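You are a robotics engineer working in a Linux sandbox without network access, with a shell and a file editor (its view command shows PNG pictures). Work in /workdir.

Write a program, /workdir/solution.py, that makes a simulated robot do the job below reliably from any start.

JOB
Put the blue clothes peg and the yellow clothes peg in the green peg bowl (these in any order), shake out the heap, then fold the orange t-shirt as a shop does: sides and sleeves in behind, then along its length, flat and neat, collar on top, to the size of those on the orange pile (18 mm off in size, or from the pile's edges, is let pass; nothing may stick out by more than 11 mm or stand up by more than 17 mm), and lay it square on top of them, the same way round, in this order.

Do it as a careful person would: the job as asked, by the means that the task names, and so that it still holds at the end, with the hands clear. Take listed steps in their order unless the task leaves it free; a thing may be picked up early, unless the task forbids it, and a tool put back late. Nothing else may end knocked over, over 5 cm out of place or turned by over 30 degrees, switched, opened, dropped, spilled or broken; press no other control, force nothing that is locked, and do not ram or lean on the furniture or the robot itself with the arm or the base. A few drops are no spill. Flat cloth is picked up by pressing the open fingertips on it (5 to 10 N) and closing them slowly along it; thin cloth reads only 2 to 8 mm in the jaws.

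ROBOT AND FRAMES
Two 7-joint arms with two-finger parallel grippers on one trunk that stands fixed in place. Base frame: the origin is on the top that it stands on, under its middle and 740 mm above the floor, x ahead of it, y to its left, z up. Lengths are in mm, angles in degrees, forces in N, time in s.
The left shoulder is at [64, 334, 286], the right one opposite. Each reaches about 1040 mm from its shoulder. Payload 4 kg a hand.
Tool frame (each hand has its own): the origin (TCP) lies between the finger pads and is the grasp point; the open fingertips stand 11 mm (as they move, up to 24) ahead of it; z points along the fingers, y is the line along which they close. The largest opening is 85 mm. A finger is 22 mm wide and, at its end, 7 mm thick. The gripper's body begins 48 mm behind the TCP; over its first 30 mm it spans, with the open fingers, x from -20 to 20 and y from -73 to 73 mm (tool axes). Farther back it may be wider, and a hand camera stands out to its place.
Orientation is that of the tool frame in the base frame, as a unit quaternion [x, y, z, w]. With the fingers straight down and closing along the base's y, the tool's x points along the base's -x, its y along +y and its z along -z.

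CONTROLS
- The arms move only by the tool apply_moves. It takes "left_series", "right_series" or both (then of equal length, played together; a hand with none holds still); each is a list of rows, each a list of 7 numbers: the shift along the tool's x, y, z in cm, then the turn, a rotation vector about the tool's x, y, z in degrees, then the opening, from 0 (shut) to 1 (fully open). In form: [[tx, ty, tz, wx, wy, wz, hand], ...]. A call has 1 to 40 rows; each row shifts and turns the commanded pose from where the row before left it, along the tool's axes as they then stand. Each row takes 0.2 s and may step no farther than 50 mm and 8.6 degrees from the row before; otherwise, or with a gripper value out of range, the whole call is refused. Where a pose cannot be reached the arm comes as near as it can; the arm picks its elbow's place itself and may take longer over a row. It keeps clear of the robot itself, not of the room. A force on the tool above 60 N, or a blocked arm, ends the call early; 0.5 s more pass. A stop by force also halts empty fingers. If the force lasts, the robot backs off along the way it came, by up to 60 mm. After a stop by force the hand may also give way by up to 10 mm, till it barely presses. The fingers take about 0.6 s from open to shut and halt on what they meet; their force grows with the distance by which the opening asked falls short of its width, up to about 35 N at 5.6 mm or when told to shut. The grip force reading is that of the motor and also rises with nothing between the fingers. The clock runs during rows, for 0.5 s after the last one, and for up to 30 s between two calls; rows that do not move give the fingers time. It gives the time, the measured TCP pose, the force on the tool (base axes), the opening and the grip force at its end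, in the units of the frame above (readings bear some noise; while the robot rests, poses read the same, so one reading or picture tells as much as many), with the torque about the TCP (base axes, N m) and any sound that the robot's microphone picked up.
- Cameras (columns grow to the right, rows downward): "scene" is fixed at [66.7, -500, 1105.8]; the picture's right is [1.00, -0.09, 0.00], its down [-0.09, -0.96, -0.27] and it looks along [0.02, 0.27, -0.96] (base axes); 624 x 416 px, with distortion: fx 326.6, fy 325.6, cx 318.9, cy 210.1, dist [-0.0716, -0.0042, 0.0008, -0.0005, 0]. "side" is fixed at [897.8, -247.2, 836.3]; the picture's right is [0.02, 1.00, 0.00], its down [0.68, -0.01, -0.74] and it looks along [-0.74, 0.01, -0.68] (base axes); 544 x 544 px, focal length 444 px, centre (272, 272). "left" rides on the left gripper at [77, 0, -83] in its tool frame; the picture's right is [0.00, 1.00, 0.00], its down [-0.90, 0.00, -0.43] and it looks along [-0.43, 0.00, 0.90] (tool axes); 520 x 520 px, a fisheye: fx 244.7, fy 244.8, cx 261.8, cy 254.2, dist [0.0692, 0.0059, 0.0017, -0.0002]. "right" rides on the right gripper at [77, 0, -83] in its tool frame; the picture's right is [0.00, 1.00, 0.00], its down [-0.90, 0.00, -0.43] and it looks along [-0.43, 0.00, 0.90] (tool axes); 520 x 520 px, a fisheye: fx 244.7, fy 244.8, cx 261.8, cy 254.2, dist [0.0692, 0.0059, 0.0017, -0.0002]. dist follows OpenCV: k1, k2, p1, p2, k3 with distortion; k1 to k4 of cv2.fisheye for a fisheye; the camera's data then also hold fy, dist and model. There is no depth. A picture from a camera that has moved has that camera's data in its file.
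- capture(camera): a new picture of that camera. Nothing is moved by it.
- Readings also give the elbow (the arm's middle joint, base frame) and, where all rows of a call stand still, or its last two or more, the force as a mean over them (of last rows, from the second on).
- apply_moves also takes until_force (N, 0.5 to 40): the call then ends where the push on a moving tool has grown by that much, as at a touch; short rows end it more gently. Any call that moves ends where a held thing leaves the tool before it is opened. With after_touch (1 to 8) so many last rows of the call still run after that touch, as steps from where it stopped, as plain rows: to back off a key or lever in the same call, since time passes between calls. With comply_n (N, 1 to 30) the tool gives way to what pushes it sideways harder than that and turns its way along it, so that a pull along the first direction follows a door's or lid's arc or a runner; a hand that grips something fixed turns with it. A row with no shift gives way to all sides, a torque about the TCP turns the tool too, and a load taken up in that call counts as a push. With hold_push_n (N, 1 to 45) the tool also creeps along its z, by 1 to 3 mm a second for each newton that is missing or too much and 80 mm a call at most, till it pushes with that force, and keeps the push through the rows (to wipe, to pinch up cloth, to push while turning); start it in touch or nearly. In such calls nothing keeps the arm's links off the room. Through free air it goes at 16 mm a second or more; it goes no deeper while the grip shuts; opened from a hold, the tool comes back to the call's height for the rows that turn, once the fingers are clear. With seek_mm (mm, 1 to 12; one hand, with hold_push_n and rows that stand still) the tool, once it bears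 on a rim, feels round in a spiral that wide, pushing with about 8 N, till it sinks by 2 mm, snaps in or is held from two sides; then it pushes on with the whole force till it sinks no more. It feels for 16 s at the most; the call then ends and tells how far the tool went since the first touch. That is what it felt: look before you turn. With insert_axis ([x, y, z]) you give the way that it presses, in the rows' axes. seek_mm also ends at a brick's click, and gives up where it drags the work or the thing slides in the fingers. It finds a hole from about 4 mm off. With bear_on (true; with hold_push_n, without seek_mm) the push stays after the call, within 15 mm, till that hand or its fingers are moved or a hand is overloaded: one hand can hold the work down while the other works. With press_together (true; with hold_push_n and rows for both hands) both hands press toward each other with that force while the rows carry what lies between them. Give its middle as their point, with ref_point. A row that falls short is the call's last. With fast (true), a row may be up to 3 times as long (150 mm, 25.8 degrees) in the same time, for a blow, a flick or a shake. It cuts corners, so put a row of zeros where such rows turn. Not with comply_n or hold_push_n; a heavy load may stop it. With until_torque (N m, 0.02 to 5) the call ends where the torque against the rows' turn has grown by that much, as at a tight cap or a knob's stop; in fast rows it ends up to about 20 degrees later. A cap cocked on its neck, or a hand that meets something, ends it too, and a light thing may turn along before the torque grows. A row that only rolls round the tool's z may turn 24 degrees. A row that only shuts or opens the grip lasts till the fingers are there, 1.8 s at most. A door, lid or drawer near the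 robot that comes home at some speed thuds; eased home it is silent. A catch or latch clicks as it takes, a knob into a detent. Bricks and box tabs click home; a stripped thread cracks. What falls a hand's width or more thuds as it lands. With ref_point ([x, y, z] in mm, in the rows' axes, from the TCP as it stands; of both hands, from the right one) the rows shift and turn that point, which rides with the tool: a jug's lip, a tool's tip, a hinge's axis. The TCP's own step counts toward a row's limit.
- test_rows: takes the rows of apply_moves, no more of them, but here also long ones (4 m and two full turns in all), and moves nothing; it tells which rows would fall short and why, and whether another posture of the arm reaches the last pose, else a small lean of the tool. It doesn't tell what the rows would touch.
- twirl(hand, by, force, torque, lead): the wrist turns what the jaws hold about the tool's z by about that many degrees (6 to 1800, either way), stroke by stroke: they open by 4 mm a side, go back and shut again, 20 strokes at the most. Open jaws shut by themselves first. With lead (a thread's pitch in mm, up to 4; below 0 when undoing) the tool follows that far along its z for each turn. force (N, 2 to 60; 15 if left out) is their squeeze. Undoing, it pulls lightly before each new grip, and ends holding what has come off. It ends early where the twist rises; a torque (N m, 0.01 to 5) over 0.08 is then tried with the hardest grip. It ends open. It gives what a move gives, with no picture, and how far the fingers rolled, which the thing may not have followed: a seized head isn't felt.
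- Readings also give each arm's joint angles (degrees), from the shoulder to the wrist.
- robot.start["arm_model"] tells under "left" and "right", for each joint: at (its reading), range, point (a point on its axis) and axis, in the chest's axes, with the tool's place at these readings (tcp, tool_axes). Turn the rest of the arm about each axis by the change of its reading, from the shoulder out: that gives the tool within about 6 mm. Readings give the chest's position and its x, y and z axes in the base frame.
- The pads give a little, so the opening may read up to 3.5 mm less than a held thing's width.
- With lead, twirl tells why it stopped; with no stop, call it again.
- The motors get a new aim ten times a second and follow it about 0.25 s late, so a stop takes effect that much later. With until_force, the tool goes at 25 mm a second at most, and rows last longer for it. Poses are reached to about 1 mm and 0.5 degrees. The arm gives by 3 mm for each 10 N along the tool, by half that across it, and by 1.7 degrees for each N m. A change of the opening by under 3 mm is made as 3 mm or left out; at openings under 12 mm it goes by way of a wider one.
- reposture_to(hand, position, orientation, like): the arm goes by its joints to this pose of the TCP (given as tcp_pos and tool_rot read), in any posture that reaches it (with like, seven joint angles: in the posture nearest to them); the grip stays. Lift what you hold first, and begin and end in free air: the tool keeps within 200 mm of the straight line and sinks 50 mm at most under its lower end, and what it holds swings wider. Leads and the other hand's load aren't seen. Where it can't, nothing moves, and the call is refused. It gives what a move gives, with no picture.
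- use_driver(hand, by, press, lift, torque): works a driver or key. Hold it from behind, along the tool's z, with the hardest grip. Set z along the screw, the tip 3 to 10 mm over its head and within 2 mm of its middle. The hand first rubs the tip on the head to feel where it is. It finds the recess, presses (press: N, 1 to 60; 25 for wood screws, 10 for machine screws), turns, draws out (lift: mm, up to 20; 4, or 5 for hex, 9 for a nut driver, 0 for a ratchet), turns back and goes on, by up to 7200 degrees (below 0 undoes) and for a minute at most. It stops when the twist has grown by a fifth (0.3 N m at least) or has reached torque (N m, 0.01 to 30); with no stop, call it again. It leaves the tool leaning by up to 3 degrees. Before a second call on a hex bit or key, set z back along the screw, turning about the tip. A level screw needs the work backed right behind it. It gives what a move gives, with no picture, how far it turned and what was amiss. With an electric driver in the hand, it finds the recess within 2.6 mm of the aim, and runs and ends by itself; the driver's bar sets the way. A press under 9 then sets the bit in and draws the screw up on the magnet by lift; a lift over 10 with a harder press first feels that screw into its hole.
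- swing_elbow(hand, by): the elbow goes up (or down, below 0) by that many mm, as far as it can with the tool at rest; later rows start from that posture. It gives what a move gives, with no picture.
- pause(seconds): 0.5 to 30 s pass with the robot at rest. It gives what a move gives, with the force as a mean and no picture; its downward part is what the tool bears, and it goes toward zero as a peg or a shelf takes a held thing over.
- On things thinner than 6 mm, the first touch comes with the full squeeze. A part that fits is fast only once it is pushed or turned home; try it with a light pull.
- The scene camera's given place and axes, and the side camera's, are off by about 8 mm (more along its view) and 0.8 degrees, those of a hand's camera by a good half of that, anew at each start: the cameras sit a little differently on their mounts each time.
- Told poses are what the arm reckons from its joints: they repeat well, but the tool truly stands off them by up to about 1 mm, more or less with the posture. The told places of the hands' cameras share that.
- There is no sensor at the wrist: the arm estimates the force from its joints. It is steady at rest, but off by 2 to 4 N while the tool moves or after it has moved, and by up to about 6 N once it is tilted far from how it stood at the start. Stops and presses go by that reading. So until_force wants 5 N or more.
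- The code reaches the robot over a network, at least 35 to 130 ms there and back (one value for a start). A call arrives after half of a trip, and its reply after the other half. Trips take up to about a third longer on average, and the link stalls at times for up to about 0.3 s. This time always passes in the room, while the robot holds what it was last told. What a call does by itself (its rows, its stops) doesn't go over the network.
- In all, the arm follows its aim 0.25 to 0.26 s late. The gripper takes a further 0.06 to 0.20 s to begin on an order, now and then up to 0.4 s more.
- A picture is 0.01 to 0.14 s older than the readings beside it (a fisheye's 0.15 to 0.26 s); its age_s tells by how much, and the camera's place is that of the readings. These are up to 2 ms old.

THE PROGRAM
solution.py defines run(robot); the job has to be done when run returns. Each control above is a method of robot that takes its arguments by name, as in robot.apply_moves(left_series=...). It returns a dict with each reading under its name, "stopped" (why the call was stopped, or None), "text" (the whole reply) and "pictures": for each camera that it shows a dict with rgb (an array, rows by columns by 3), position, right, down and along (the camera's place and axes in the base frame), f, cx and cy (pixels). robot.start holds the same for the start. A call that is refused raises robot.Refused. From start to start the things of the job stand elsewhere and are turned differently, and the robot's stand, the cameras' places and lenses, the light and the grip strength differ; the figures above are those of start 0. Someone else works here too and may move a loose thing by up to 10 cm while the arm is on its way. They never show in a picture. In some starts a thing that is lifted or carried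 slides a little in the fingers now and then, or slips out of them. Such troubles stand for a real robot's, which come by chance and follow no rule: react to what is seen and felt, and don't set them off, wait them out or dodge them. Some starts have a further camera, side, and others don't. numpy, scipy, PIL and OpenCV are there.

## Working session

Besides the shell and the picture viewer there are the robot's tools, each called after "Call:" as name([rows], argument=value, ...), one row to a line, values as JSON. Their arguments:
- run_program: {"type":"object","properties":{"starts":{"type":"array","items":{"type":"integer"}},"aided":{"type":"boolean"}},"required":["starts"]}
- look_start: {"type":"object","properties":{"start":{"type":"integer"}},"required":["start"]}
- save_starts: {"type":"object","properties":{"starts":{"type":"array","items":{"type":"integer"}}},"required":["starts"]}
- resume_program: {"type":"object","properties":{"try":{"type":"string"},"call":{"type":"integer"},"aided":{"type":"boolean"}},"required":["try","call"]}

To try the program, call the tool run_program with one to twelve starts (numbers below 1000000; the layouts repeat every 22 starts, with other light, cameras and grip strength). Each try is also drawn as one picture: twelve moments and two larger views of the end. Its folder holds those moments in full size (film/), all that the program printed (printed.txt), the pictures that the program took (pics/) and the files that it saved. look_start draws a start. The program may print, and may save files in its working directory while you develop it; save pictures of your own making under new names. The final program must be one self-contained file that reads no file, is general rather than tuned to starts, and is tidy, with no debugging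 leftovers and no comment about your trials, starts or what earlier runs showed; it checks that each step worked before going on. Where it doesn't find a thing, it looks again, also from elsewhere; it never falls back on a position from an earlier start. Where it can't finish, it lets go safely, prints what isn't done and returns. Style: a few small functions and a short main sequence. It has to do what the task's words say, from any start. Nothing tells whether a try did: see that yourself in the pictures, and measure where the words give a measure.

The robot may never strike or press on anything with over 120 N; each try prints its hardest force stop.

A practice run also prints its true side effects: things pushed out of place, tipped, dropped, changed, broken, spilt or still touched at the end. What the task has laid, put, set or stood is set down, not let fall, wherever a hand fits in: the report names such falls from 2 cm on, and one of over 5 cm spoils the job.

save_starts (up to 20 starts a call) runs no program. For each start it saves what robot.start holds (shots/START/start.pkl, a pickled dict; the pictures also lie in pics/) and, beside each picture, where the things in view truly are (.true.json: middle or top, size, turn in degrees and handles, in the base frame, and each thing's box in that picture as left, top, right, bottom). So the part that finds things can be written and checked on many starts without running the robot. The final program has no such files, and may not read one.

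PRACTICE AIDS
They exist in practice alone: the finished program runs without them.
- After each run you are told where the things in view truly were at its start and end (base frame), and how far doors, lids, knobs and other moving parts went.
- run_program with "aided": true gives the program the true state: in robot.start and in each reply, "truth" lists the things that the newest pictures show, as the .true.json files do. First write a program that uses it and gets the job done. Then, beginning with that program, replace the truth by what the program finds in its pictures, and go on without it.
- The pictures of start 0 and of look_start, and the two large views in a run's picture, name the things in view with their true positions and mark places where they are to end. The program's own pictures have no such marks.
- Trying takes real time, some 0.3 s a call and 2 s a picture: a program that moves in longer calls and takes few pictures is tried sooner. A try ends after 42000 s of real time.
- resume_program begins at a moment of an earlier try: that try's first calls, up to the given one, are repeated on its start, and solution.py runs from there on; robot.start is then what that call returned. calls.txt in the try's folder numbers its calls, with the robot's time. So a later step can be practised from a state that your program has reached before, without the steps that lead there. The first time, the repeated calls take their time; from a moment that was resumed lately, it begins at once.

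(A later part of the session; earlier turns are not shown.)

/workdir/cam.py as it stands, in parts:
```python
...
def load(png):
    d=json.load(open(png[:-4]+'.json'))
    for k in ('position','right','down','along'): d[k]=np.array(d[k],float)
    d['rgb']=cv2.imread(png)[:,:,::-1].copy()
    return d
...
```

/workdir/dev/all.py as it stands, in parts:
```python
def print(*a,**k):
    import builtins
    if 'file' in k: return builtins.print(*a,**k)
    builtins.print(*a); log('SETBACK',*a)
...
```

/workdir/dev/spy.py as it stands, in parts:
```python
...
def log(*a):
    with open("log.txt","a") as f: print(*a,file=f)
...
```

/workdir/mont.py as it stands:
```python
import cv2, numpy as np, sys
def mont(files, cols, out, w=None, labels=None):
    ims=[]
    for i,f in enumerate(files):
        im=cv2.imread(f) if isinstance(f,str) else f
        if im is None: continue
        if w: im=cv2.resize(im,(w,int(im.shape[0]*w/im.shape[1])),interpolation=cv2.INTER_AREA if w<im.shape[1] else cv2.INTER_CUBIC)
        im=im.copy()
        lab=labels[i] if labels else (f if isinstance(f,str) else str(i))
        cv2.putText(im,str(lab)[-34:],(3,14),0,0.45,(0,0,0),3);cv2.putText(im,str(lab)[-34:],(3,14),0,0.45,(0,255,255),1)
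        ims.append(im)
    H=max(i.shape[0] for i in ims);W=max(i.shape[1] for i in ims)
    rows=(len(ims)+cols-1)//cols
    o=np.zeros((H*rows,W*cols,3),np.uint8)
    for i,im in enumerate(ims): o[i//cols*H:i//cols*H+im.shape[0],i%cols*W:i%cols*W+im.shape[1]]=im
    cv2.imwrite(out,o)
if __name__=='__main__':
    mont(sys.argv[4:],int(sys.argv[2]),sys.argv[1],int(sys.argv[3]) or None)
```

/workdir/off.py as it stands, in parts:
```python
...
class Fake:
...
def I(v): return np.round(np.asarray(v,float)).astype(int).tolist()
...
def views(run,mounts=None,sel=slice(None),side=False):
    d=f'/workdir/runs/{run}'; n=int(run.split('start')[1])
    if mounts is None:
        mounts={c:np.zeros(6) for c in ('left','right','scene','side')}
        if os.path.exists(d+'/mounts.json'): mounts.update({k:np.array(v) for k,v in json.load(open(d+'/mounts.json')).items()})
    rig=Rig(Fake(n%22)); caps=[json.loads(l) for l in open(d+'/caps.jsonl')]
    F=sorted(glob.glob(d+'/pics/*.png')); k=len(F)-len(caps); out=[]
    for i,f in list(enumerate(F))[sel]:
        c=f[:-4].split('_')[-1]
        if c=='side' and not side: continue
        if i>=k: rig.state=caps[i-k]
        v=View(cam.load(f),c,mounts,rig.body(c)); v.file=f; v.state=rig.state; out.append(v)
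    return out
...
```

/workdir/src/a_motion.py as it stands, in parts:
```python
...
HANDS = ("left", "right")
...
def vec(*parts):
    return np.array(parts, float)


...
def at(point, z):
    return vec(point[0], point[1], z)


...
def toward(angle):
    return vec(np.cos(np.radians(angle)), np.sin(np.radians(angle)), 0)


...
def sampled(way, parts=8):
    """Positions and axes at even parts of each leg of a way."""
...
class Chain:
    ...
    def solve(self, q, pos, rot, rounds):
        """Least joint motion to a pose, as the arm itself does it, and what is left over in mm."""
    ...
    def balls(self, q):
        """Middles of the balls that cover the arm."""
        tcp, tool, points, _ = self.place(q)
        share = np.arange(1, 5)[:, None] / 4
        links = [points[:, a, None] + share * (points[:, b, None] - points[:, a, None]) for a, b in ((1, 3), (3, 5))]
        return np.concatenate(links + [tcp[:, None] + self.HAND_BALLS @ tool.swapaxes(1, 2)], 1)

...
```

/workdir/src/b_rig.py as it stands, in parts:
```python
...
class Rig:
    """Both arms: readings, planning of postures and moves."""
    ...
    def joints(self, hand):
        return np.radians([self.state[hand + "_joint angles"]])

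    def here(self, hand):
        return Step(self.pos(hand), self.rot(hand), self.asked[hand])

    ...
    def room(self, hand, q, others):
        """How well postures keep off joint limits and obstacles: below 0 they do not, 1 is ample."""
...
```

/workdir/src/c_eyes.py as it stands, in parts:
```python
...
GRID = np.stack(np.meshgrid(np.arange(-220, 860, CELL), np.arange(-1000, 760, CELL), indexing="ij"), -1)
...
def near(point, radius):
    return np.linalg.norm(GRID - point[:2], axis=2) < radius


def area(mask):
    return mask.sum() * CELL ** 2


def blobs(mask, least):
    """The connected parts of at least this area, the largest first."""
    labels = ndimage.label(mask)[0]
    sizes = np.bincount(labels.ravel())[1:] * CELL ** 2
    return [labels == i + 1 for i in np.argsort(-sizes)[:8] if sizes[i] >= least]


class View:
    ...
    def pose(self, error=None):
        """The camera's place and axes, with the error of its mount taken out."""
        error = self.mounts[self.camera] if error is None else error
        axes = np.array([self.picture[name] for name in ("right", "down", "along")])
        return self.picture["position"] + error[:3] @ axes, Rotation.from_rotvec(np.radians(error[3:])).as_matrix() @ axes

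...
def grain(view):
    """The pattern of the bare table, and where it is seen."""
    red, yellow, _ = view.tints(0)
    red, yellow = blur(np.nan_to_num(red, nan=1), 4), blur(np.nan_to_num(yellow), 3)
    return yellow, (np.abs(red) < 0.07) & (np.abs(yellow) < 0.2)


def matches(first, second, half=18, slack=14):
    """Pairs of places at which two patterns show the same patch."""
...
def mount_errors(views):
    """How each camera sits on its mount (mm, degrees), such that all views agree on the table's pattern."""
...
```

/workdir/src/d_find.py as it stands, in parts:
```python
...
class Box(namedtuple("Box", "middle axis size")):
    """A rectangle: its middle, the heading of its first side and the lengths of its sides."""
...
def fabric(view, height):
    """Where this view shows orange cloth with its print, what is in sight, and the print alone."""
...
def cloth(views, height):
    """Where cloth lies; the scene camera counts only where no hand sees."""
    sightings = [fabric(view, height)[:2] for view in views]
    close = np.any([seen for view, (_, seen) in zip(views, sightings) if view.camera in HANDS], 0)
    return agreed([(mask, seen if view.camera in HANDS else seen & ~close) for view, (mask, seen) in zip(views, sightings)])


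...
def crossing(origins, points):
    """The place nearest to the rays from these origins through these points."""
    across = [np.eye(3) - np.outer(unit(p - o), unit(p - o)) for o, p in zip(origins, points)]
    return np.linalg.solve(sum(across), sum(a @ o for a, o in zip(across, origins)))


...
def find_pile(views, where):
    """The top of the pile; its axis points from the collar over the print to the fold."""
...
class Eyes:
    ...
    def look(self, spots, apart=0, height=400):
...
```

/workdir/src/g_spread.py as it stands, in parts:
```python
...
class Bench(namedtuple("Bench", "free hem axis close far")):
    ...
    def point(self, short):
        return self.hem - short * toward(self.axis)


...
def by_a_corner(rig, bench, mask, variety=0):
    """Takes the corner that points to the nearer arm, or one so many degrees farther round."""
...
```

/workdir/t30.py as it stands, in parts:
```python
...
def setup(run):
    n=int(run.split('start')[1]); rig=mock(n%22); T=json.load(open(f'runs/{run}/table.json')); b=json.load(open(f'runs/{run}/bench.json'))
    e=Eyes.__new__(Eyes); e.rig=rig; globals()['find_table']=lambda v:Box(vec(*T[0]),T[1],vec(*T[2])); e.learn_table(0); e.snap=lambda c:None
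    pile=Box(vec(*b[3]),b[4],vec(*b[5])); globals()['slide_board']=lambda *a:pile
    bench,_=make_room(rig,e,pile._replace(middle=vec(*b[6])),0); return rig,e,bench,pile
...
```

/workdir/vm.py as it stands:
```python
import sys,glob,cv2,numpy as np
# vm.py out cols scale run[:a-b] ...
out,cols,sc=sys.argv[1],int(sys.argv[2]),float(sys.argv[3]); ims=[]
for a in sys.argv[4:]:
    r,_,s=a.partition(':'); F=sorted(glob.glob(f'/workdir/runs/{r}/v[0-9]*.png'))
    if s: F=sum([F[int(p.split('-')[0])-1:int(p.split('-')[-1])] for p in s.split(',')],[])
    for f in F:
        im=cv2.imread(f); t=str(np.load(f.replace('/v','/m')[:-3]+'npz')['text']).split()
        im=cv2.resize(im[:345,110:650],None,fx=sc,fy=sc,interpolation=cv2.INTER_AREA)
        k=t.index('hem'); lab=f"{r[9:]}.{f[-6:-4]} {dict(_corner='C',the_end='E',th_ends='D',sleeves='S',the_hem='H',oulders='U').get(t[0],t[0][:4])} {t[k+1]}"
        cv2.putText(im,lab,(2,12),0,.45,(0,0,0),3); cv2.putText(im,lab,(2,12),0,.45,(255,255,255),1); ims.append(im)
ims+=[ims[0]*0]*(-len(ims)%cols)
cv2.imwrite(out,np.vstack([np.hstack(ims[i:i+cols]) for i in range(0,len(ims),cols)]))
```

```bash
cd /workdir && cat > t40.py <<'EOF'
from off import *
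rig=Rig(Fake(15))
T=json.load(open('runs/082_start125/table.json')); t=Box(vec(*T[0]),T[1],vec(*T[2])); p,n=t.point(-t.size[0]/2,0),toward(t.axis)
for q in ([60,-9,29,81,32,90,7],[36,-8,12,107,15,68,48],[18,-8,4,100,12,73,45],[3,-7,-9,67,42,97,-11]):
    print(I((rig.chain['right'].balls(np.radians([q]))[0,:5]-p)@n))
for d in sorted(glob.glob('runs/07[89]*')+glob.glob('runs/082*')):
    try: T=json.load(open(d+'/table.json')); b=json.load(open(d+'/bench.json'))
    except Exception: continue
    t=Box(vec(*T[0]),T[1],vec(*T[2])); p,n=t.point(-t.size[0]/2,0),toward(t.axis)
    print(d,int(d.split('start')[1])%22,'wall',I([(rig.chain[h].foot-p)@n for h in HANDS]),'axis',round(t.axis),I(t.size),I(b[0]),b[2])
EOF
./py t40.py; cat t29.py; grep -c swing runs/07[89]*/log.txt runs/082*/log.txt | tr '\n' ' '
```

```text
[99, 83, 68, 53, 126]
[98, 83, 69, 55, 128]
[97, 84, 71, 59, 126]
[99, 90, 80, 71, 128]
runs/078_start25 3 wall [281, 281] axis 0 [774, 1290] [345, 149, 0] 502.0
runs/078_start26 4 wall [281, 281] axis 0 [774, 1190] [345, 147, 0] 502.0
runs/078_start28 6 wall [281, 281] axis 0 [772, 1240] [345, 148, 0] 500.0
runs/078_start31 9 wall [281, 281] axis 0 [770, 1188] [345, 148, 0] 498.0
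runs/078_start36 14 wall [281, 281] axis 0 [624, 1240] [257, 151, 0] 352.0
runs/078_start37 15 wall [586, 113] axis 46 [813, 1221] [533, -88, 0] 670
runs/079_start27 5 wall [281, 281] axis 0 [724, 1340] [337, 147, 0] 452.0
runs/079_start32 10 wall [281, 281] axis 0 [774, 1288] [345, 147, 0] 502.0
runs/079_start33 11 wall [281, 281] axis 0 [724, 1338] [337, 149, 0] 452.0
runs/079_start34 12 wall [281, 281] axis 0 [776, 1186] [345, 151, 0] 504.0
runs/079_start35 13 wall [281, 281] axis 0 [776, 1238] [345, 152, 0] 504.0
runs/079_start38 16 wall [281, 281] axis 0 [724, 1188] [337, 149, 0] 452.0
runs/079_start39 17 wall [281, 281] axis 0 [774, 1188] [345, 149, 0] 502.0
runs/079_start41 19 wall [281, 281] axis 0 [772, 1284] [345, 149, 0] 500.0
runs/079_start43 21 wall [281, 281] axis 0 [774, 1188] [345, 150, 0] 502.0
runs/079_start44 0 wall [281, 281] axis 0 [724, 1240] [337, 148, 0] 452.0
runs/079_start58 14 wall [281, 281] axis 0 [626, 1238] [257, 151, 0] 354.0
runs/079_start59 15 wall [589, 117] axis 46 [815, 1280] [535, -86, 0] 670
runs/082_start102 14 wall [281, 281] axis 0 [626, 1238] [259, 150, 0] 354.0
runs/082_start103 15 wall [589, 114] axis 46 [812, 1283] [619, -9, 0] 670
runs/082_start124 14 wall [281, 281] axis 0 [622, 1238] [259, 149, 0] 350.0
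runs/082_start125 15 wall [587, 113] axis 46 [812, 1281] [620, -8, 0] 670
runs/082_start80 14 wall [281, 281] axis 0 [626, 1240] [259, 150, 0] 354.0
runs/082_start81 15 wall [584, 113] axis 46 [811, 1278] [619, -10, 0] 670
from off import *
import sys,re
for run in sys.argv[1:]:
    rig=Rig(Fake(int(run.split('start')[1])%22)); T=json.load(open(f'runs/{run}/table.json')); tb=Box(vec(*T[0]),T[1],vec(*T[2])); out=[]
    for l in open(f'runs/{run}/log.txt'):
        for h,q in re.findall(r'([LR])\[\S+\] o\S+ F\S+ q(\[\S+\])',l):
            h={'L':'left','R':'right'}[h]; p=rig.chain[h].place(np.radians([json.loads(q)]))[2][0]
            a=tb.local(p[3]); out.append((round(a[0]+tb.size[0]/2),round(a[1]),round(p[3,2]),h[0],l.split()[0],'BLOCK' if 'blocked' in l else ''))
    out.sort(); print(run,I(tb.size),'foot',[round(tb.local(rig.chain[h].foot)[0]+tb.size[0]/2) for h in HANDS],[o for o in out[:40:8]],[o for o in out if o[-1]])
runs/078_start25/log.txt:2 runs/078_start26/log.txt:4 runs/078_start28/log.txt:1 runs/078_start31/log.txt:1 runs/078_start36/log.txt:7 runs/078_start37/log.txt:2 runs/079_start27/log.txt:2 runs/079_start32/log.txt:2 runs/079_start33/log.txt:1 runs/079_start34/log.txt:1 runs/079_start35/log.txt:1 runs/079_start38/log.txt:2 runs/079_start39/log.txt:1 runs/079_start41/log.txt:2 runs/079_start43/log.txt:1 runs/079_start44/log.txt:3 runs/079_start58/log.txt:12 runs/079_start59/log.txt:0 runs/082_start102/log.txt:0 runs/082_start103/log.txt:0 runs/082_start124/log.txt:2 runs/082_start125/log.txt:2 runs/082_start80/log.txt:3 runs/082_start81/log.txt:1 
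```

View /tmp/a.png

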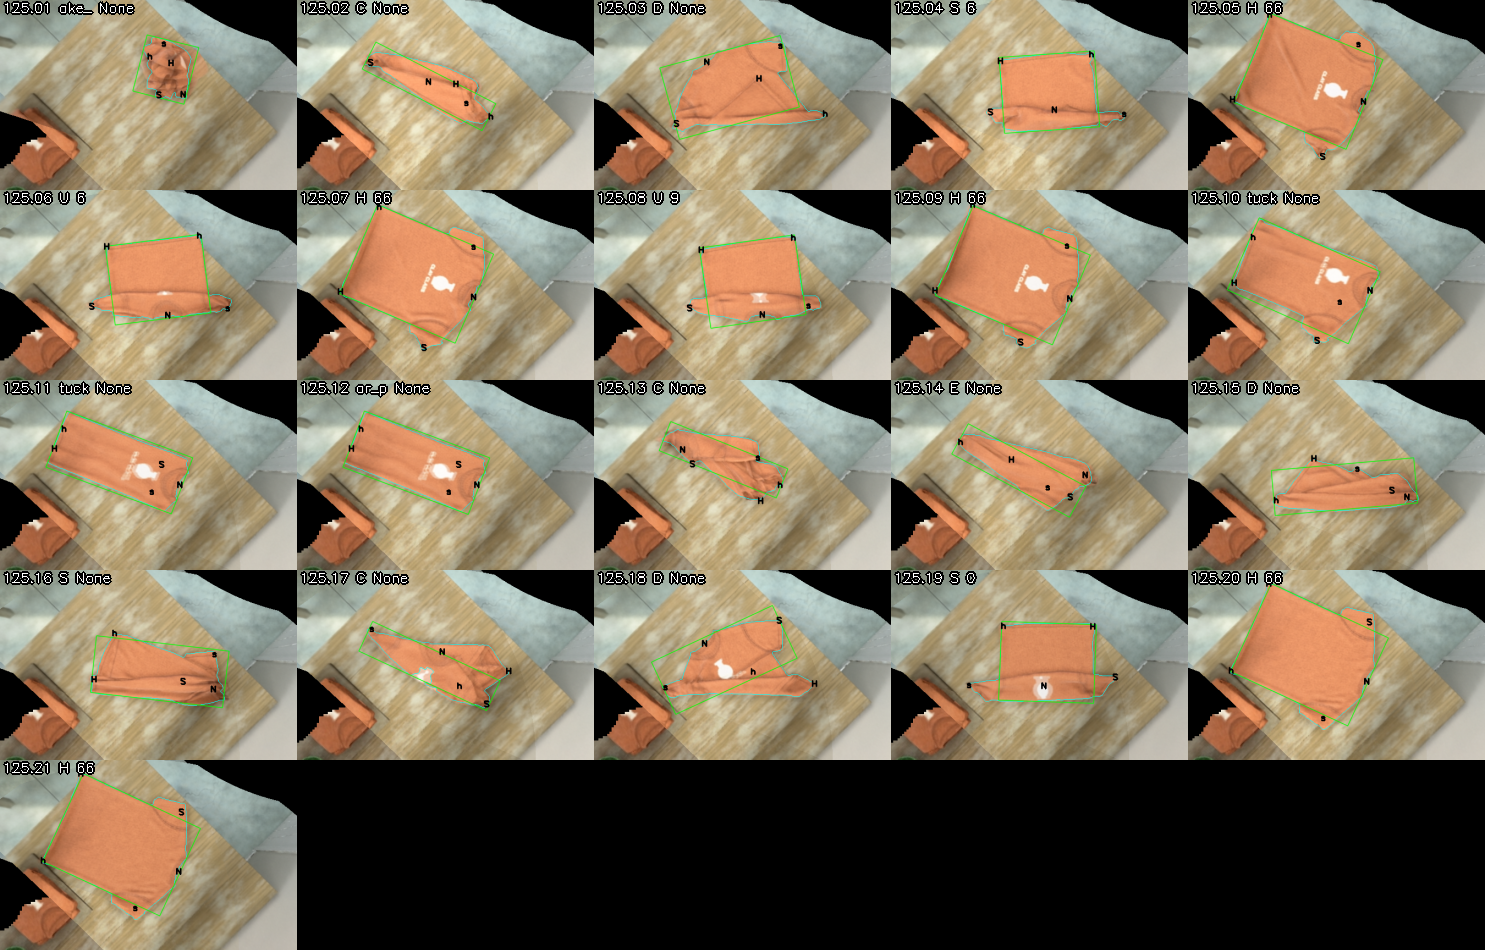

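```bash
cd /workdir && cat > t41.py <<'EOF'
import sys; A=sys.argv[1:]; sys.argv=sys.argv[:1]
exec(open('/workdir/t30.py').read())
rig,e,bench,pile=setup('082_start125')
mask=np.load('runs/082_start125/m21.npz')['mask']
e.look({"left": bench.point(150), "right": bench.point(520)})
_me=Rig.mind_elbows
def me(self,ways):
    for h,w in ways.items():
        ch=self.chain[h]
        for q in [self.joints(h)]+([np.radians([[61,55,37,82,-37,56,121]]),np.radians([[49,51,14,81,-14,49,104]])] if self.pos(h)[2]<60 else []):
            pos,rot=sampled([self.here(h)]+w); print('from',I(np.degrees(q[0])))
            for k in range(len(pos)):
                q,m=ch.solve(q,pos[k],rot[k],3)
                if k%2==0: print('   ',k,I(pos[k]),I(100*rot[k][:,2]),I(np.degrees(q[0])),'%.2f'%self.room(h,q,None)[0][0],int(m[0]))
    raise SystemExit
Rig.mind_elbows=me
by_a_corner(rig,bench,mask,300)
EOF
./py t41.py
```

```text
from [63, 57, 41, 82, -41, 57, 123]
    0 [481, 43, 25] [0, 0, -100] [63, 57, 41, 82, -41, 57, 123] 1.69 0
    2 [481, 43, 75] [0, 0, -100] [64, 53, 43, 80, -38, 62, 121] 2.47 0
    4 [481, 43, 125] [0, 0, -100] [65, 49, 45, 77, -36, 68, 119] 2.37 0
    6 [481, 43, 174] [0, 0, -100] [65, 46, 47, 74, -33, 74, 117] 2.27 0
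    8 [481, 43, 224] [0, 0, -100] [65, 43, 48, 68, -31, 81, 115] 2.20 0
    10 [462, -83, 331] [21, 1, -98] [83, 23, 69, 88, -20, 72, 88] 1.38 0
    12 [443, -210, 437] [39, -10, -92] [127, 12, 115, 90, 0, 73, 52] 0.69 5
    14 [424, -336, 543] [45, -30, -84] [120, 20, 136, 80, -3, 83, 41] 0.86 0
    16 [405, -463, 649] [38, -49, -78] [100, 13, 129, 58, 5, 95, 18] 0.95 1
from [61, 55, 37, 82, -37, 56, 121]
    0 [481, 43, 25] [0, 0, -100] [61, 56, 37, 82, -37, 55, 121] 1.69 0
    2 [481, 43, 75] [0, 0, -100] [62, 52, 39, 80, -35, 60, 119] 2.46 0
    4 [481, 43, 125] [0, 0, -100] [63, 48, 41, 77, -32, 66, 117] 2.35 0
    6 [481, 43, 174] [0, 0, -100] [63, 45, 43, 73, -30, 73, 115] 2.25 0
    8 [481, 43, 224] [0, 0, -100] [63, 42, 44, 68, -28, 80, 113] 2.17 0
    10 [462, -83, 331] [21, 1, -98] [80, 21, 64, 88, -17, 71, 85] 1.33 0
    12 [443, -210, 437] [39, -10, -92] [114, 17, 111, 91, -9, 74, 61] 0.89 63
    14 [424, -336, 543] [45, -30, -84] [114, 22, 135, 80, -8, 84, 45] 0.98 0
    16 [405, -463, 649] [38, -49, -78] [92, 16, 129, 58, -1, 95, 23] 1.09 1
from [49, 51, 14, 81, -14, 49, 104]
    0 [481, 43, 25] [0, 0, -100] [49, 52, 14, 81, -14, 49, 104] 1.69 0
    2 [481, 43, 75] [0, 0, -100] [49, 48, 15, 79, -13, 55, 104] 2.37 0
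    4 [481, 43, 125] [0, 0, -100] [50, 44, 15, 77, -12, 61, 103] 2.25 0
    6 [481, 43, 174] [0, 0, -100] [50, 41, 16, 73, -11, 68, 102] 2.15 0
    8 [481, 43, 224] [0, 0, -100] [50, 38, 16, 68, -10, 75, 101] 2.06 0
    10 [462, -83, 331] [21, 1, -98] [58, 15, 30, 87, -2, 68, 71] 1.14 0
    12 [443, -210, 437] [39, -10, -92] [68, -3, 36, 90, 19, 76, 31] 0.07 0
    14 [424, -336, 543] [45, -30, -84] [65, -11, 32, 80, 35, 93, 3] -1.34 0
    16 [405, -463, 649] [38, -49, -78] [55, -6, 41, 58, 40, 104, -6] -0.55 1
```

```bash
cd /workdir && ls runs/082_start103/end*; grep -n "METRIC\|STACK\|find_pile\|RELIEF" runs/082_start103/log.txt | cut -c1-220; python3 mont.py /tmp/a.png 4 380 runs/082_start103/end*.png; python3 vm.py /tmp/b.png 6 0.45 082_start103
```

```text
runs/082_start103/end1.png
runs/082_start103/end2.png
runs/082_start103/end3.png
runs/082_start103/end4.png
22:   > find_pile [312, 99, 43] ax46.1 [232, 208]
327:   > find_pile [312, 98, 39] ax46.3 [234, 210]
361:   > find_pile [308, 100, 69] ax45.4 [241, 228]
362:RELIEF 1188 [66, 69, 76, 81, 84, 85] [388, 41, 85]
363:METRIC  fold [[108, -99], [107, 104]] w 202 loose [[-118, -104], [-123, 114]] w 218 hem [[-121, -50], [-127, 95]] neck [-123, 15] top 85.0
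364:STACK off [[-2, 26], [-10, -11], [8, 37]] out [10, 14]
381:   > find_pile [322, 94, 74] ax49.5 [238, 223]
382:RELIEF 1155 [66, 69, 75, 81, 84, 85] [300, 39, 85]
383:METRIC  fold [[110, -101], [107, 103]] w 204 loose [[-116, -106], [-120, 116]] w 221 hem [[-119, -51], [-126, 95]] neck [-122, 14] top 86.0
384:STACK off [[3, 2], [-6, -29], [9, 32]] out [13, 13]
401:   > find_pile [314, 122, 77] ax40.3 [237, 222]
414:RELIEF 750 [64, 67, 75, 81, 84, 84] [287, 76, 84]
415:METRIC  fold [[109, -101], [110, 103]] w 204 loose [[-116, -104], [-118, 117]] w 222 hem [[-118, -49], [-123, 99]] neck [-121, 16] top 85.0
980:   > find_pile [317, 113, 47] ax42.8 [240, 215]
1016:   > find_pile [312, 116, 71] ax45.0 [235, 232]
1029:RELIEF 806 [68, 69, 72, 80, 87, 89] [391, 77, 89]
1030:METRIC  fold [[110, -92], [105, 98]] w 190 loose [[-101, -127], [-108, 125]] w 252 hem [[-101, -56], [-127, 98]] neck [-126, 10] top 93.0
```

View /tmp/a.png

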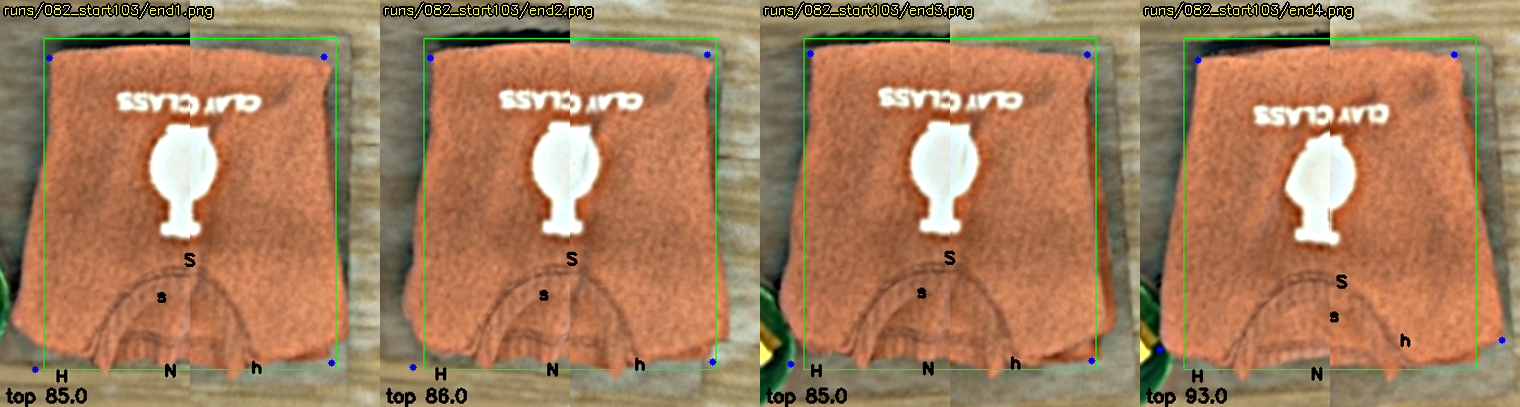

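View /tmp/b.png

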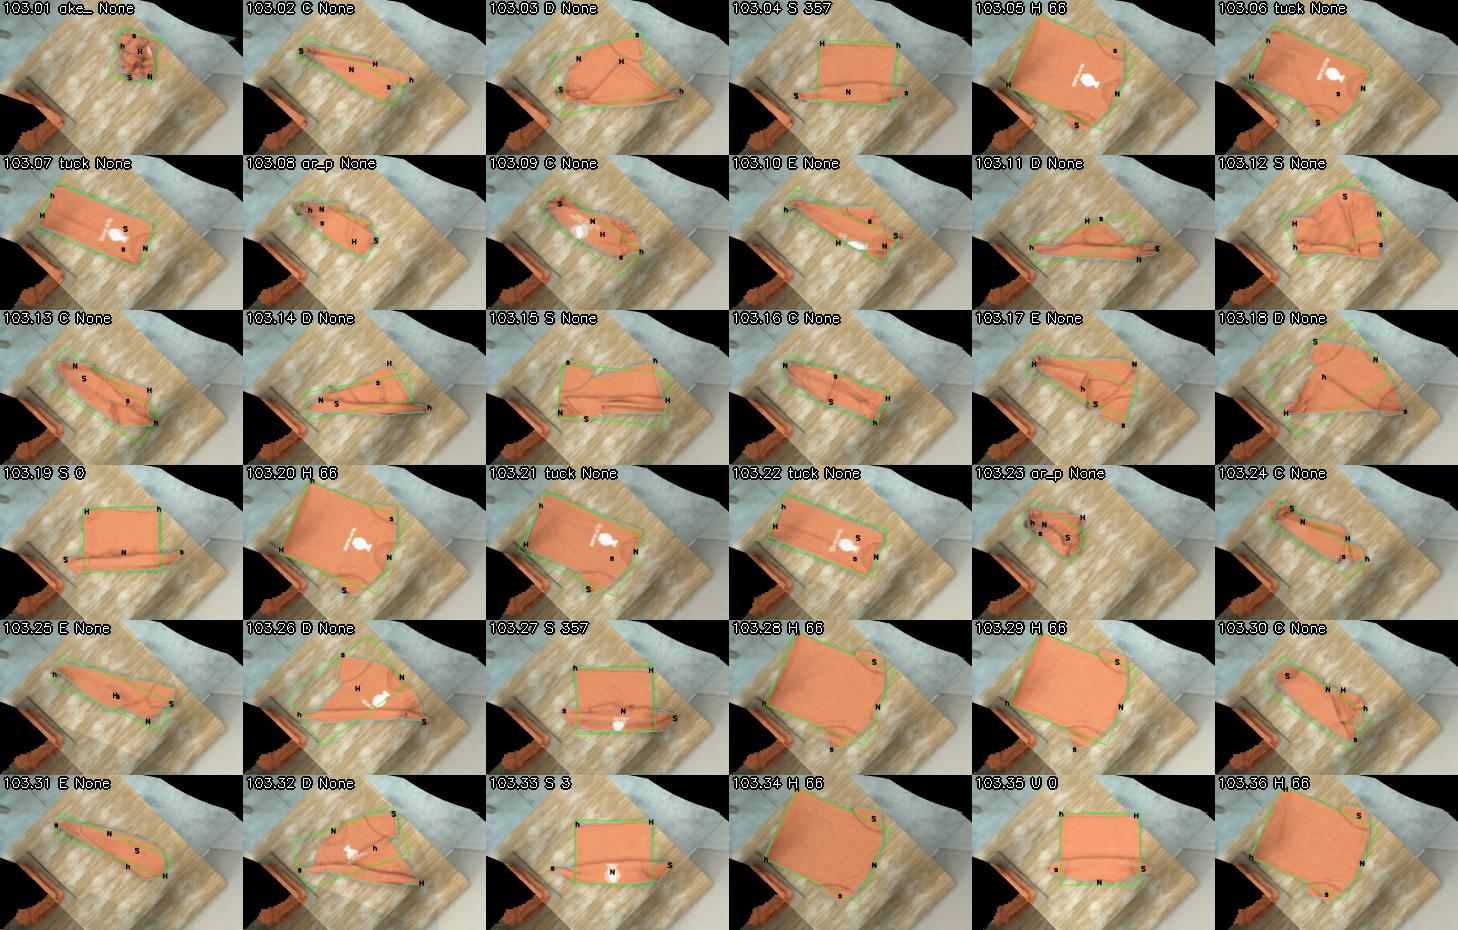

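```bash
cd /workdir && for d in runs/07[89]* runs/082*; do echo -n "$d: "; grep "> find_pile" $d/log.txt | head -3 | sed 's/.*find_pile//' | tr '\n' ';'; grep -m1 RELIEF $d/log.txt | cut -c1-60; echo; done | grep -v "^$"; for r in 103 125 81; do python3 -c "
import json;m=json.load(open('runs/082_start$r/mounts.json'));print({k:[round(x,1) for x in v] for k,v in m.items()})"; done
```

```text
runs/078_start25:  [347, -186, 46] ax-2.9 [231, 208]; [347, 305, 50] ax-0.1 [229, 209]; [349, 303, 78] ax0.8 [239, 217];RELIEF 1079 [74, 75, 80, 86, 90, 92] [444, 211, 92]
runs/078_start26:  [342, -92, 49] ax-0.0 [229, 206]; [340, 304, 50] ax0.1 [229, 209]; [342, 304, 82] ax2.3 [234, 213];RELIEF 993 [72, 74, 83, 93, 98, 99] [296, 259, 99]
runs/078_start28:  [363, -152, 51] ax-2.9 [228, 204]; [365, 305, 49] ax-0.0 [229, 208]; [373, 303, 79] ax1.9 [230, 217];RELIEF 1073 [71, 74, 80, 86, 91, 112] [318, 387, 112]
runs/078_start31:  [351, -90, 48] ax7.7 [230, 206]; [348, 304, 48] ax0.4 [230, 209]; [348, 304, 78] ax-0.7 [239, 216];RELIEF 1066 [69, 71, 77, 83, 89, 89] [386, 211, 89]
runs/078_start36:  [238, -124, 48] ax2.8 [230, 206];
runs/078_start37:  [313, 98, 42] ax45.8 [232, 209];
runs/079_start27:  [297, -241, 49] ax-1.8 [228, 207]; [335, 304, 49] ax0.4 [230, 210]; [337, 303, 79] ax0.4 [238, 218];RELIEF 1053 [71, 73, 77, 83, 98, 98] [371, 209, 98]
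runs/079_start32:  [361, -195, 47] ax2.0 [230, 208]; [358, 303, 49] ax0.7 [229, 209]; [360, 305, 74] ax1.7 [240, 217];RELIEF 1113 [67, 73, 80, 88, 91, 92] [426, 213, 92]
runs/079_start33:  [293, -244, 48] ax-0.6 [231, 207]; [335, 305, 49] ax0.2 [230, 209]; [337, 312, 81] ax-1.1 [235, 207];RELIEF 1050 [69, 73, 79, 84, 91, 91] [413, 222, 91]
runs/079_start34:  [372, -92, 49] ax10.2 [229, 205]; [370, 307, 46] ax0.5 [231, 210]; [374, 310, 82] ax1.5 [232, 197];RELIEF 902 [70, 71, 77, 86, 95, 95] [304, 284, 95]
runs/079_start35:  [365, -116, 49] ax6.6 [229, 205]; [365, 308, 48] ax0.0 [231, 210]; [367, 310, 75] ax1.6 [240, 217];RELIEF 1109 [64, 73, 78, 84, 90, 90] [329, 275, 90]
runs/079_start38:  [295, -89, 49] ax-0.5 [230, 206]; [332, 311, 49] ax2.4 [230, 209]; [335, 317, 79] ax2.4 [235, 209];RELIEF 725 [43, 43, 47, 52, 53, 53] [385, 236, 53]
runs/079_start39:  [380, -83, 49] ax4.7 [230, 206]; [378, 305, 48] ax0.3 [231, 210]; [382, 311, 77] ax-1.2 [240, 212];RELIEF 1076 [72, 74, 75, 80, 81, 81] [413, 219, 81]
runs/079_start41:  [336, -188, 46] ax5.3 [229, 207]; [340, 305, 48] ax0.0 [230, 209]; [345, 304, 83] ax2.1 [232, 204];RELIEF 698 [70, 73, 76, 84, 93, 106] [363, 230, 106]
runs/079_start43:  [339, -101, 47] ax-0.9 [230, 206]; [341, 307, 48] ax0.2 [230, 209]; [343, 310, 78] ax-2.7 [239, 211];RELIEF 1075 [60, 71, 78, 83, 87, 89] [243, 393, 89]
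runs/079_start44:  [309, -146, 52] ax3.3 [227, 204]; [331, 306, 51] ax0.6 [227, 208]; [334, 305, 83] ax2.8 [233, 207];RELIEF 698 [46, 46, 49, 52, 57, 57] [249, 290, 57]
runs/079_start58:  [238, -125, 47] ax3.1 [230, 206]; [323, 309, 47] ax2.6 [231, 209]; [324, 307, 78] ax96.5 [222, 235];RELIEF 712 [68, 69, 75, 86, 87, 87] [296, 329, 87]
runs/079_start59:  [312, 98, 47] ax46.4 [230, 206];
runs/082_start102:  [239, -125, 48] ax2.8 [229, 206];
runs/082_start103:  [312, 99, 43] ax46.1 [232, 208]; [312, 98, 39] ax46.3 [234, 210]; [308, 100, 69] ax45.4 [241, 228];RELIEF 1188 [66, 69, 76, 81, 84, 85] [388, 41, 85]
runs/082_start124:  [237, -125, 47] ax2.9 [230, 206];
runs/082_start125:  [312, 99, 47] ax46.3 [230, 206]; [313, 100, 49] ax46.3 [228, 205];RELIEF 725 [43, 43, 46, 51, 51, 52] [319, 201, 52]
runs/082_start80:  [238, -124, 49] ax2.9 [230, 206];
runs/082_start81:  None; [312, 99, 48] ax45.8 [228, 207]; [313, 99, 46] ax46.3 [231, 208];RELIEF 723 [42, 44, 47, 50, 53, 53] [411, 95, 53]
{'left': [-2.5, -0.6, -4.4, -0.2, 0.2, -0.2], 'right': [-2.9, 2.5, -7.2, 0.3, 0.3, -0.2], 'scene': [0.9, 1.5, 7.9, -0.2, -0.1, 0.7]}
{'left': [-0.0, 4.6, -2.3, -0.3, 0.0, 0.3], 'right': [-1.7, 2.8, 0.2, -0.4, -0.2, -0.0], 'scene': [-4.8, 14.3, -7.0, -0.4, -0.2, -0.3]}
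{'left': [1.6, -0.7, 0.7, 0.2, -0.0, 0.2], 'right': [0.9, 0.1, 0.2, -0.5, -0.0, -0.2], 'scene': [0.9, -0.3, 4.8, -0.0, 1.0, -0.6]}
```

```bash
cd /workdir && cat > t42.py <<'EOF'
from off import *
import sys,re
for d in sys.argv[1:]:
    run=d.split('/')[1]; L=open(d+'/log.txt').read()
    m=re.search(r'(\d+) \S+ captu scene \n   > find_pile.*\nSTEP lay_on_pile',L)
    if not m or not glob.glob(d+'/pics/*.png'): continue
    caps=[json.loads(l)['n'] for l in open(d+'/caps.jsonl')]; F=sorted(glob.glob(d+'/pics/*.png')); k=len(F)-len(caps); i=caps.index(int(m[1]))+k
    mounts={c:np.zeros(6) for c in ('left','right','scene')}
    V0=views(run,mounts,slice(0,k+6)); V0=[v for v in V0[:3] if v.camera!='scene']+V0[3:]; V=views(run,mounts,slice(i-2,i+1))
    b=json.load(open(d+'/bench.json')); out=[]
    for S in (V0,V0+V,V0+V):
        mounts.update(mount_errors(S)); p=find_pile(V,near(vec(*b[3]),300)); out.append(f"{I(p.middle)} {p.axis:.1f} {I(p.size)}")
    G=[grain(v) for v in V0+V]
    print(run,out,'matches',[[len(matches(G[a],G[b])) for b in range(a+1,len(G)) if (V0+V)[b].camera!='scene'] for a in range(len(G)) if (V0+V)[a].camera!='scene'])
EOF
./py t42.py runs/082* runs/079_start{27,32,33,34,35}
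```

```text
082_start103 ['[312, 98, 39] 46.2 [234, 210]', '[312, 98, 38] 46.3 [235, 210]', '[312, 98, 38] 46.3 [235, 210]'] matches [[70, 30, 47, 69, 59, 18, 14], [39, 91, 102, 86, 25, 15], [10, 56, 18, 43, 16], [77, 103, 0, 7], [87, 41, 18], [7, 12], [21], []]
082_start125 ['[313, 100, 49] 46.3 [228, 205]', '[313, 99, 49] 46.3 [229, 205]', '[313, 99, 49] 46.3 [229, 205]'] matches [[40, 16, 30, 40, 37, 6, 10], [43, 99, 104, 80, 28, 19], [11, 57, 17, 42, 16], [73, 104, 0, 8], [81, 40, 19], [4, 12], [20], []]
082_start81 ['[313, 99, 46] 46.3 [231, 208]', '[312, 99, 46] 46.3 [231, 208]', '[312, 99, 46] 46.3 [231, 208]'] matches [[39, 23, 37, 57, 48, 10, 13], [42, 73, 92, 53, 33, 18], [8, 56, 15, 43, 15], [68, 95, 0, 5], [78, 40, 19], [4, 9], [19], []]
079_start27 ['[335, 304, 49] 0.4 [230, 210]', '[335, 304, 49] 0.6 [229, 210]', '[335, 304, 49] 0.6 [229, 210]'] matches [[21, 59, 21, 27, 52, 3, 1], [0, 73, 0, 71, 1, 0], [0, 38, 43, 3, 3], [3, 67, 1, 0], [16, 0, 0], [4, 4], [4], []]
079_start32 ['[358, 303, 49] 0.7 [229, 209]', '[358, 303, 49] 0.7 [229, 209]', '[358, 303, 49] 0.6 [229, 209]'] matches [[6, 37, 6, 24, 12, 0, 0], [0, 105, 13, 105, 0, 0], [0, 43, 40, 4, 5], [11, 99, 0, 0], [33, 0, 0], [5, 7], [9], []]
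079_start33 ['[335, 305, 49] 0.2 [230, 209]', '[335, 305, 49] 0.1 [230, 209]', '[335, 305, 49] 0.2 [230, 209]'] matches [[45, 76, 43, 29, 85, 3, 5], [2, 102, 3, 77, 1, 0], [0, 41, 42, 2, 4], [1, 68, 1, 0], [17, 0, 0], [3, 7], [4], []]
079_start34 ['[370, 307, 46] 0.5 [231, 210]', '[370, 307, 46] 0.5 [231, 210]', '[370, 307, 46] 0.5 [231, 210]'] matches [[82, 55, 63, 46, 83, 1, 0], [5, 69, 40, 88, 1, 0], [0, 38, 24, 3, 5], [23, 67, 1, 0], [52, 1, 0], [2, 2], [15], []]
079_start35 ['[365, 308, 48] 0.0 [231, 210]', '[365, 308, 48] 0.1 [231, 210]', '[365, 308, 48] 0.1 [231, 210]'] matches [[37, 58, 44, 28, 49, 0, 0], [0, 85, 22, 94, 0, 0], [0, 40, 29, 5, 5], [16, 99, 0, 0], [41, 0, 0], [3, 4], [10], []]
```

```bash
cd /workdir && cat > t43.py <<'EOF'
from off import *
import sys,re
def core(w,p):
    d=cv2.distanceTransform(w.astype(np.uint8),cv2.DIST_L2,5)[w]**p
    return np.average(GRID[w],0,d)
for d in sys.argv[1:]:
    run=d.split('/')[1]; L=open(d+'/log.txt').read()
    if not glob.glob(d+'/pics/*.png'): continue
    caps=[json.loads(l)['n'] for l in open(d+'/caps.jsonl')]; F=sorted(glob.glob(d+'/pics/*.png')); k=len(F)-len(caps); b=json.load(open(d+'/bench.json'))
    for m in list(re.finditer(r'(\d+) \S+ captu scene \n   > find_pile.*\n(\S+ \S+)',L))[1:4]:
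        i=caps.index(int(m[1]))+k; V=views(run,None,slice(i-2,i+1))
        part=blobs(cloth(V,40)&near(vec(*b[3]),300),25000)[0]
        P=[(v.pose()[0],w&part) for v in V for _,s,w in [fabric(v,40)] if s[part].mean()>.97 and area(w&part)>1000]
        print(run,m[2][:8],len(P),I([area(w) for _,w in P]),[round(crossing([o for o,_ in P],[at(core(w,p),40) for _,w in P])[2]) for p in (0,1,2,3)])
EOF
./py t43.py runs/082* runs/079_start*
```

```text
082_start103 RELIEF 1 2 [4364, 3432] [69, 73, 75, 75]
082_start103 RELIEF 1 2 [4340, 3792] [74, 75, 74, 74]
082_start103 SETBACK  2 [3892, 3604] [77, 76, 75, 75]
079_start27 RELIEF 1 2 [4564, 4812] [79, 79, 78, 78]
079_start27 RELIEF 1 2 [4564, 4860] [79, 78, 78, 78]
079_start27 RELIEF 1 2 [4612, 4916] [79, 78, 78, 78]
079_start32 RELIEF 1 2 [4312, 4600] [74, 75, 75, 75]
079_start32 RELIEF 1 2 [4268, 4752] [74, 74, 75, 75]
079_start32 RELIEF 1 2 [4428, 4476] [74, 74, 74, 75]
079_start33 RELIEF 1 2 [4532, 4288] [81, 81, 81, 81]
079_start33 RELIEF 1 2 [4324, 4096] [81, 80, 81, 81]
079_start34 RELIEF 9 2 [4704, 3972] [82, 83, 83, 82]
079_start34 RELIEF 9 2 [4720, 4032] [80, 81, 81, 81]
079_start34 RELIEF 9 2 [4736, 4256] [79, 79, 80, 80]
079_start35 RELIEF 1 2 [4192, 4368] [75, 75, 76, 76]
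079_start35 RELIEF 1 2 [4056, 4348] [75, 75, 74, 74]
079_start35 RELIEF 1 2 [4156, 4436] [75, 75, 75, 75]
079_start38 RELIEF 1 2 [4856, 4464] [79, 79, 79, 78]
079_start38 RELIEF 1 2 [4868, 4460] [79, 79, 79, 79]
079_start38 RELIEF 9 2 [4836, 4344] [80, 80, 80, 80]
079_start39 RELIEF 1 2 [4748, 4320] [77, 77, 77, 77]
079_start39 RELIEF 1 2 [4720, 4308] [77, 77, 77, 77]
079_start41 SETBACK  2 [4040, 4240] [83, 81, 81, 80]
079_start41 STEP lay 2 [4012, 3952] [48, 48, 47, 47]
079_start41 RELIEF 1 2 [4392, 4288] [73, 72, 72, 71]
079_start43 RELIEF 1 2 [4456, 4072] [78, 79, 79, 79]
079_start44 RELIEF 9 2 [4804, 4040] [83, 84, 83, 83]
079_start44 RELIEF 1 2 [4492, 4124] [80, 80, 79, 79]
079_start44 RELIEF 1 2 [4552, 4244] [79, 79, 79, 78]Traceback (most recent call last):
  File "/workdir/t43.py", line 14, in <module>
    print(run,m[2][:8],len(P),I([area(w) for _,w in P]),[round(crossing([o for o,_ in P],[at(core(w,p),40) for _,w in P])[2]) for p in (0,1,2,3)])
                                                               ~~~~~~~~^^^^^^^^^^^^^^^^^^^^^^^^^^^^^^^^^^^^^^^^^^^^^^^^^^
  File "<string>", line 73, in crossing
    r = gufunc(a, b, signature=signature)
    raise LinAlgError("Singular matrix")
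numpy.linalg.LinAlgError: Singular matrix
```

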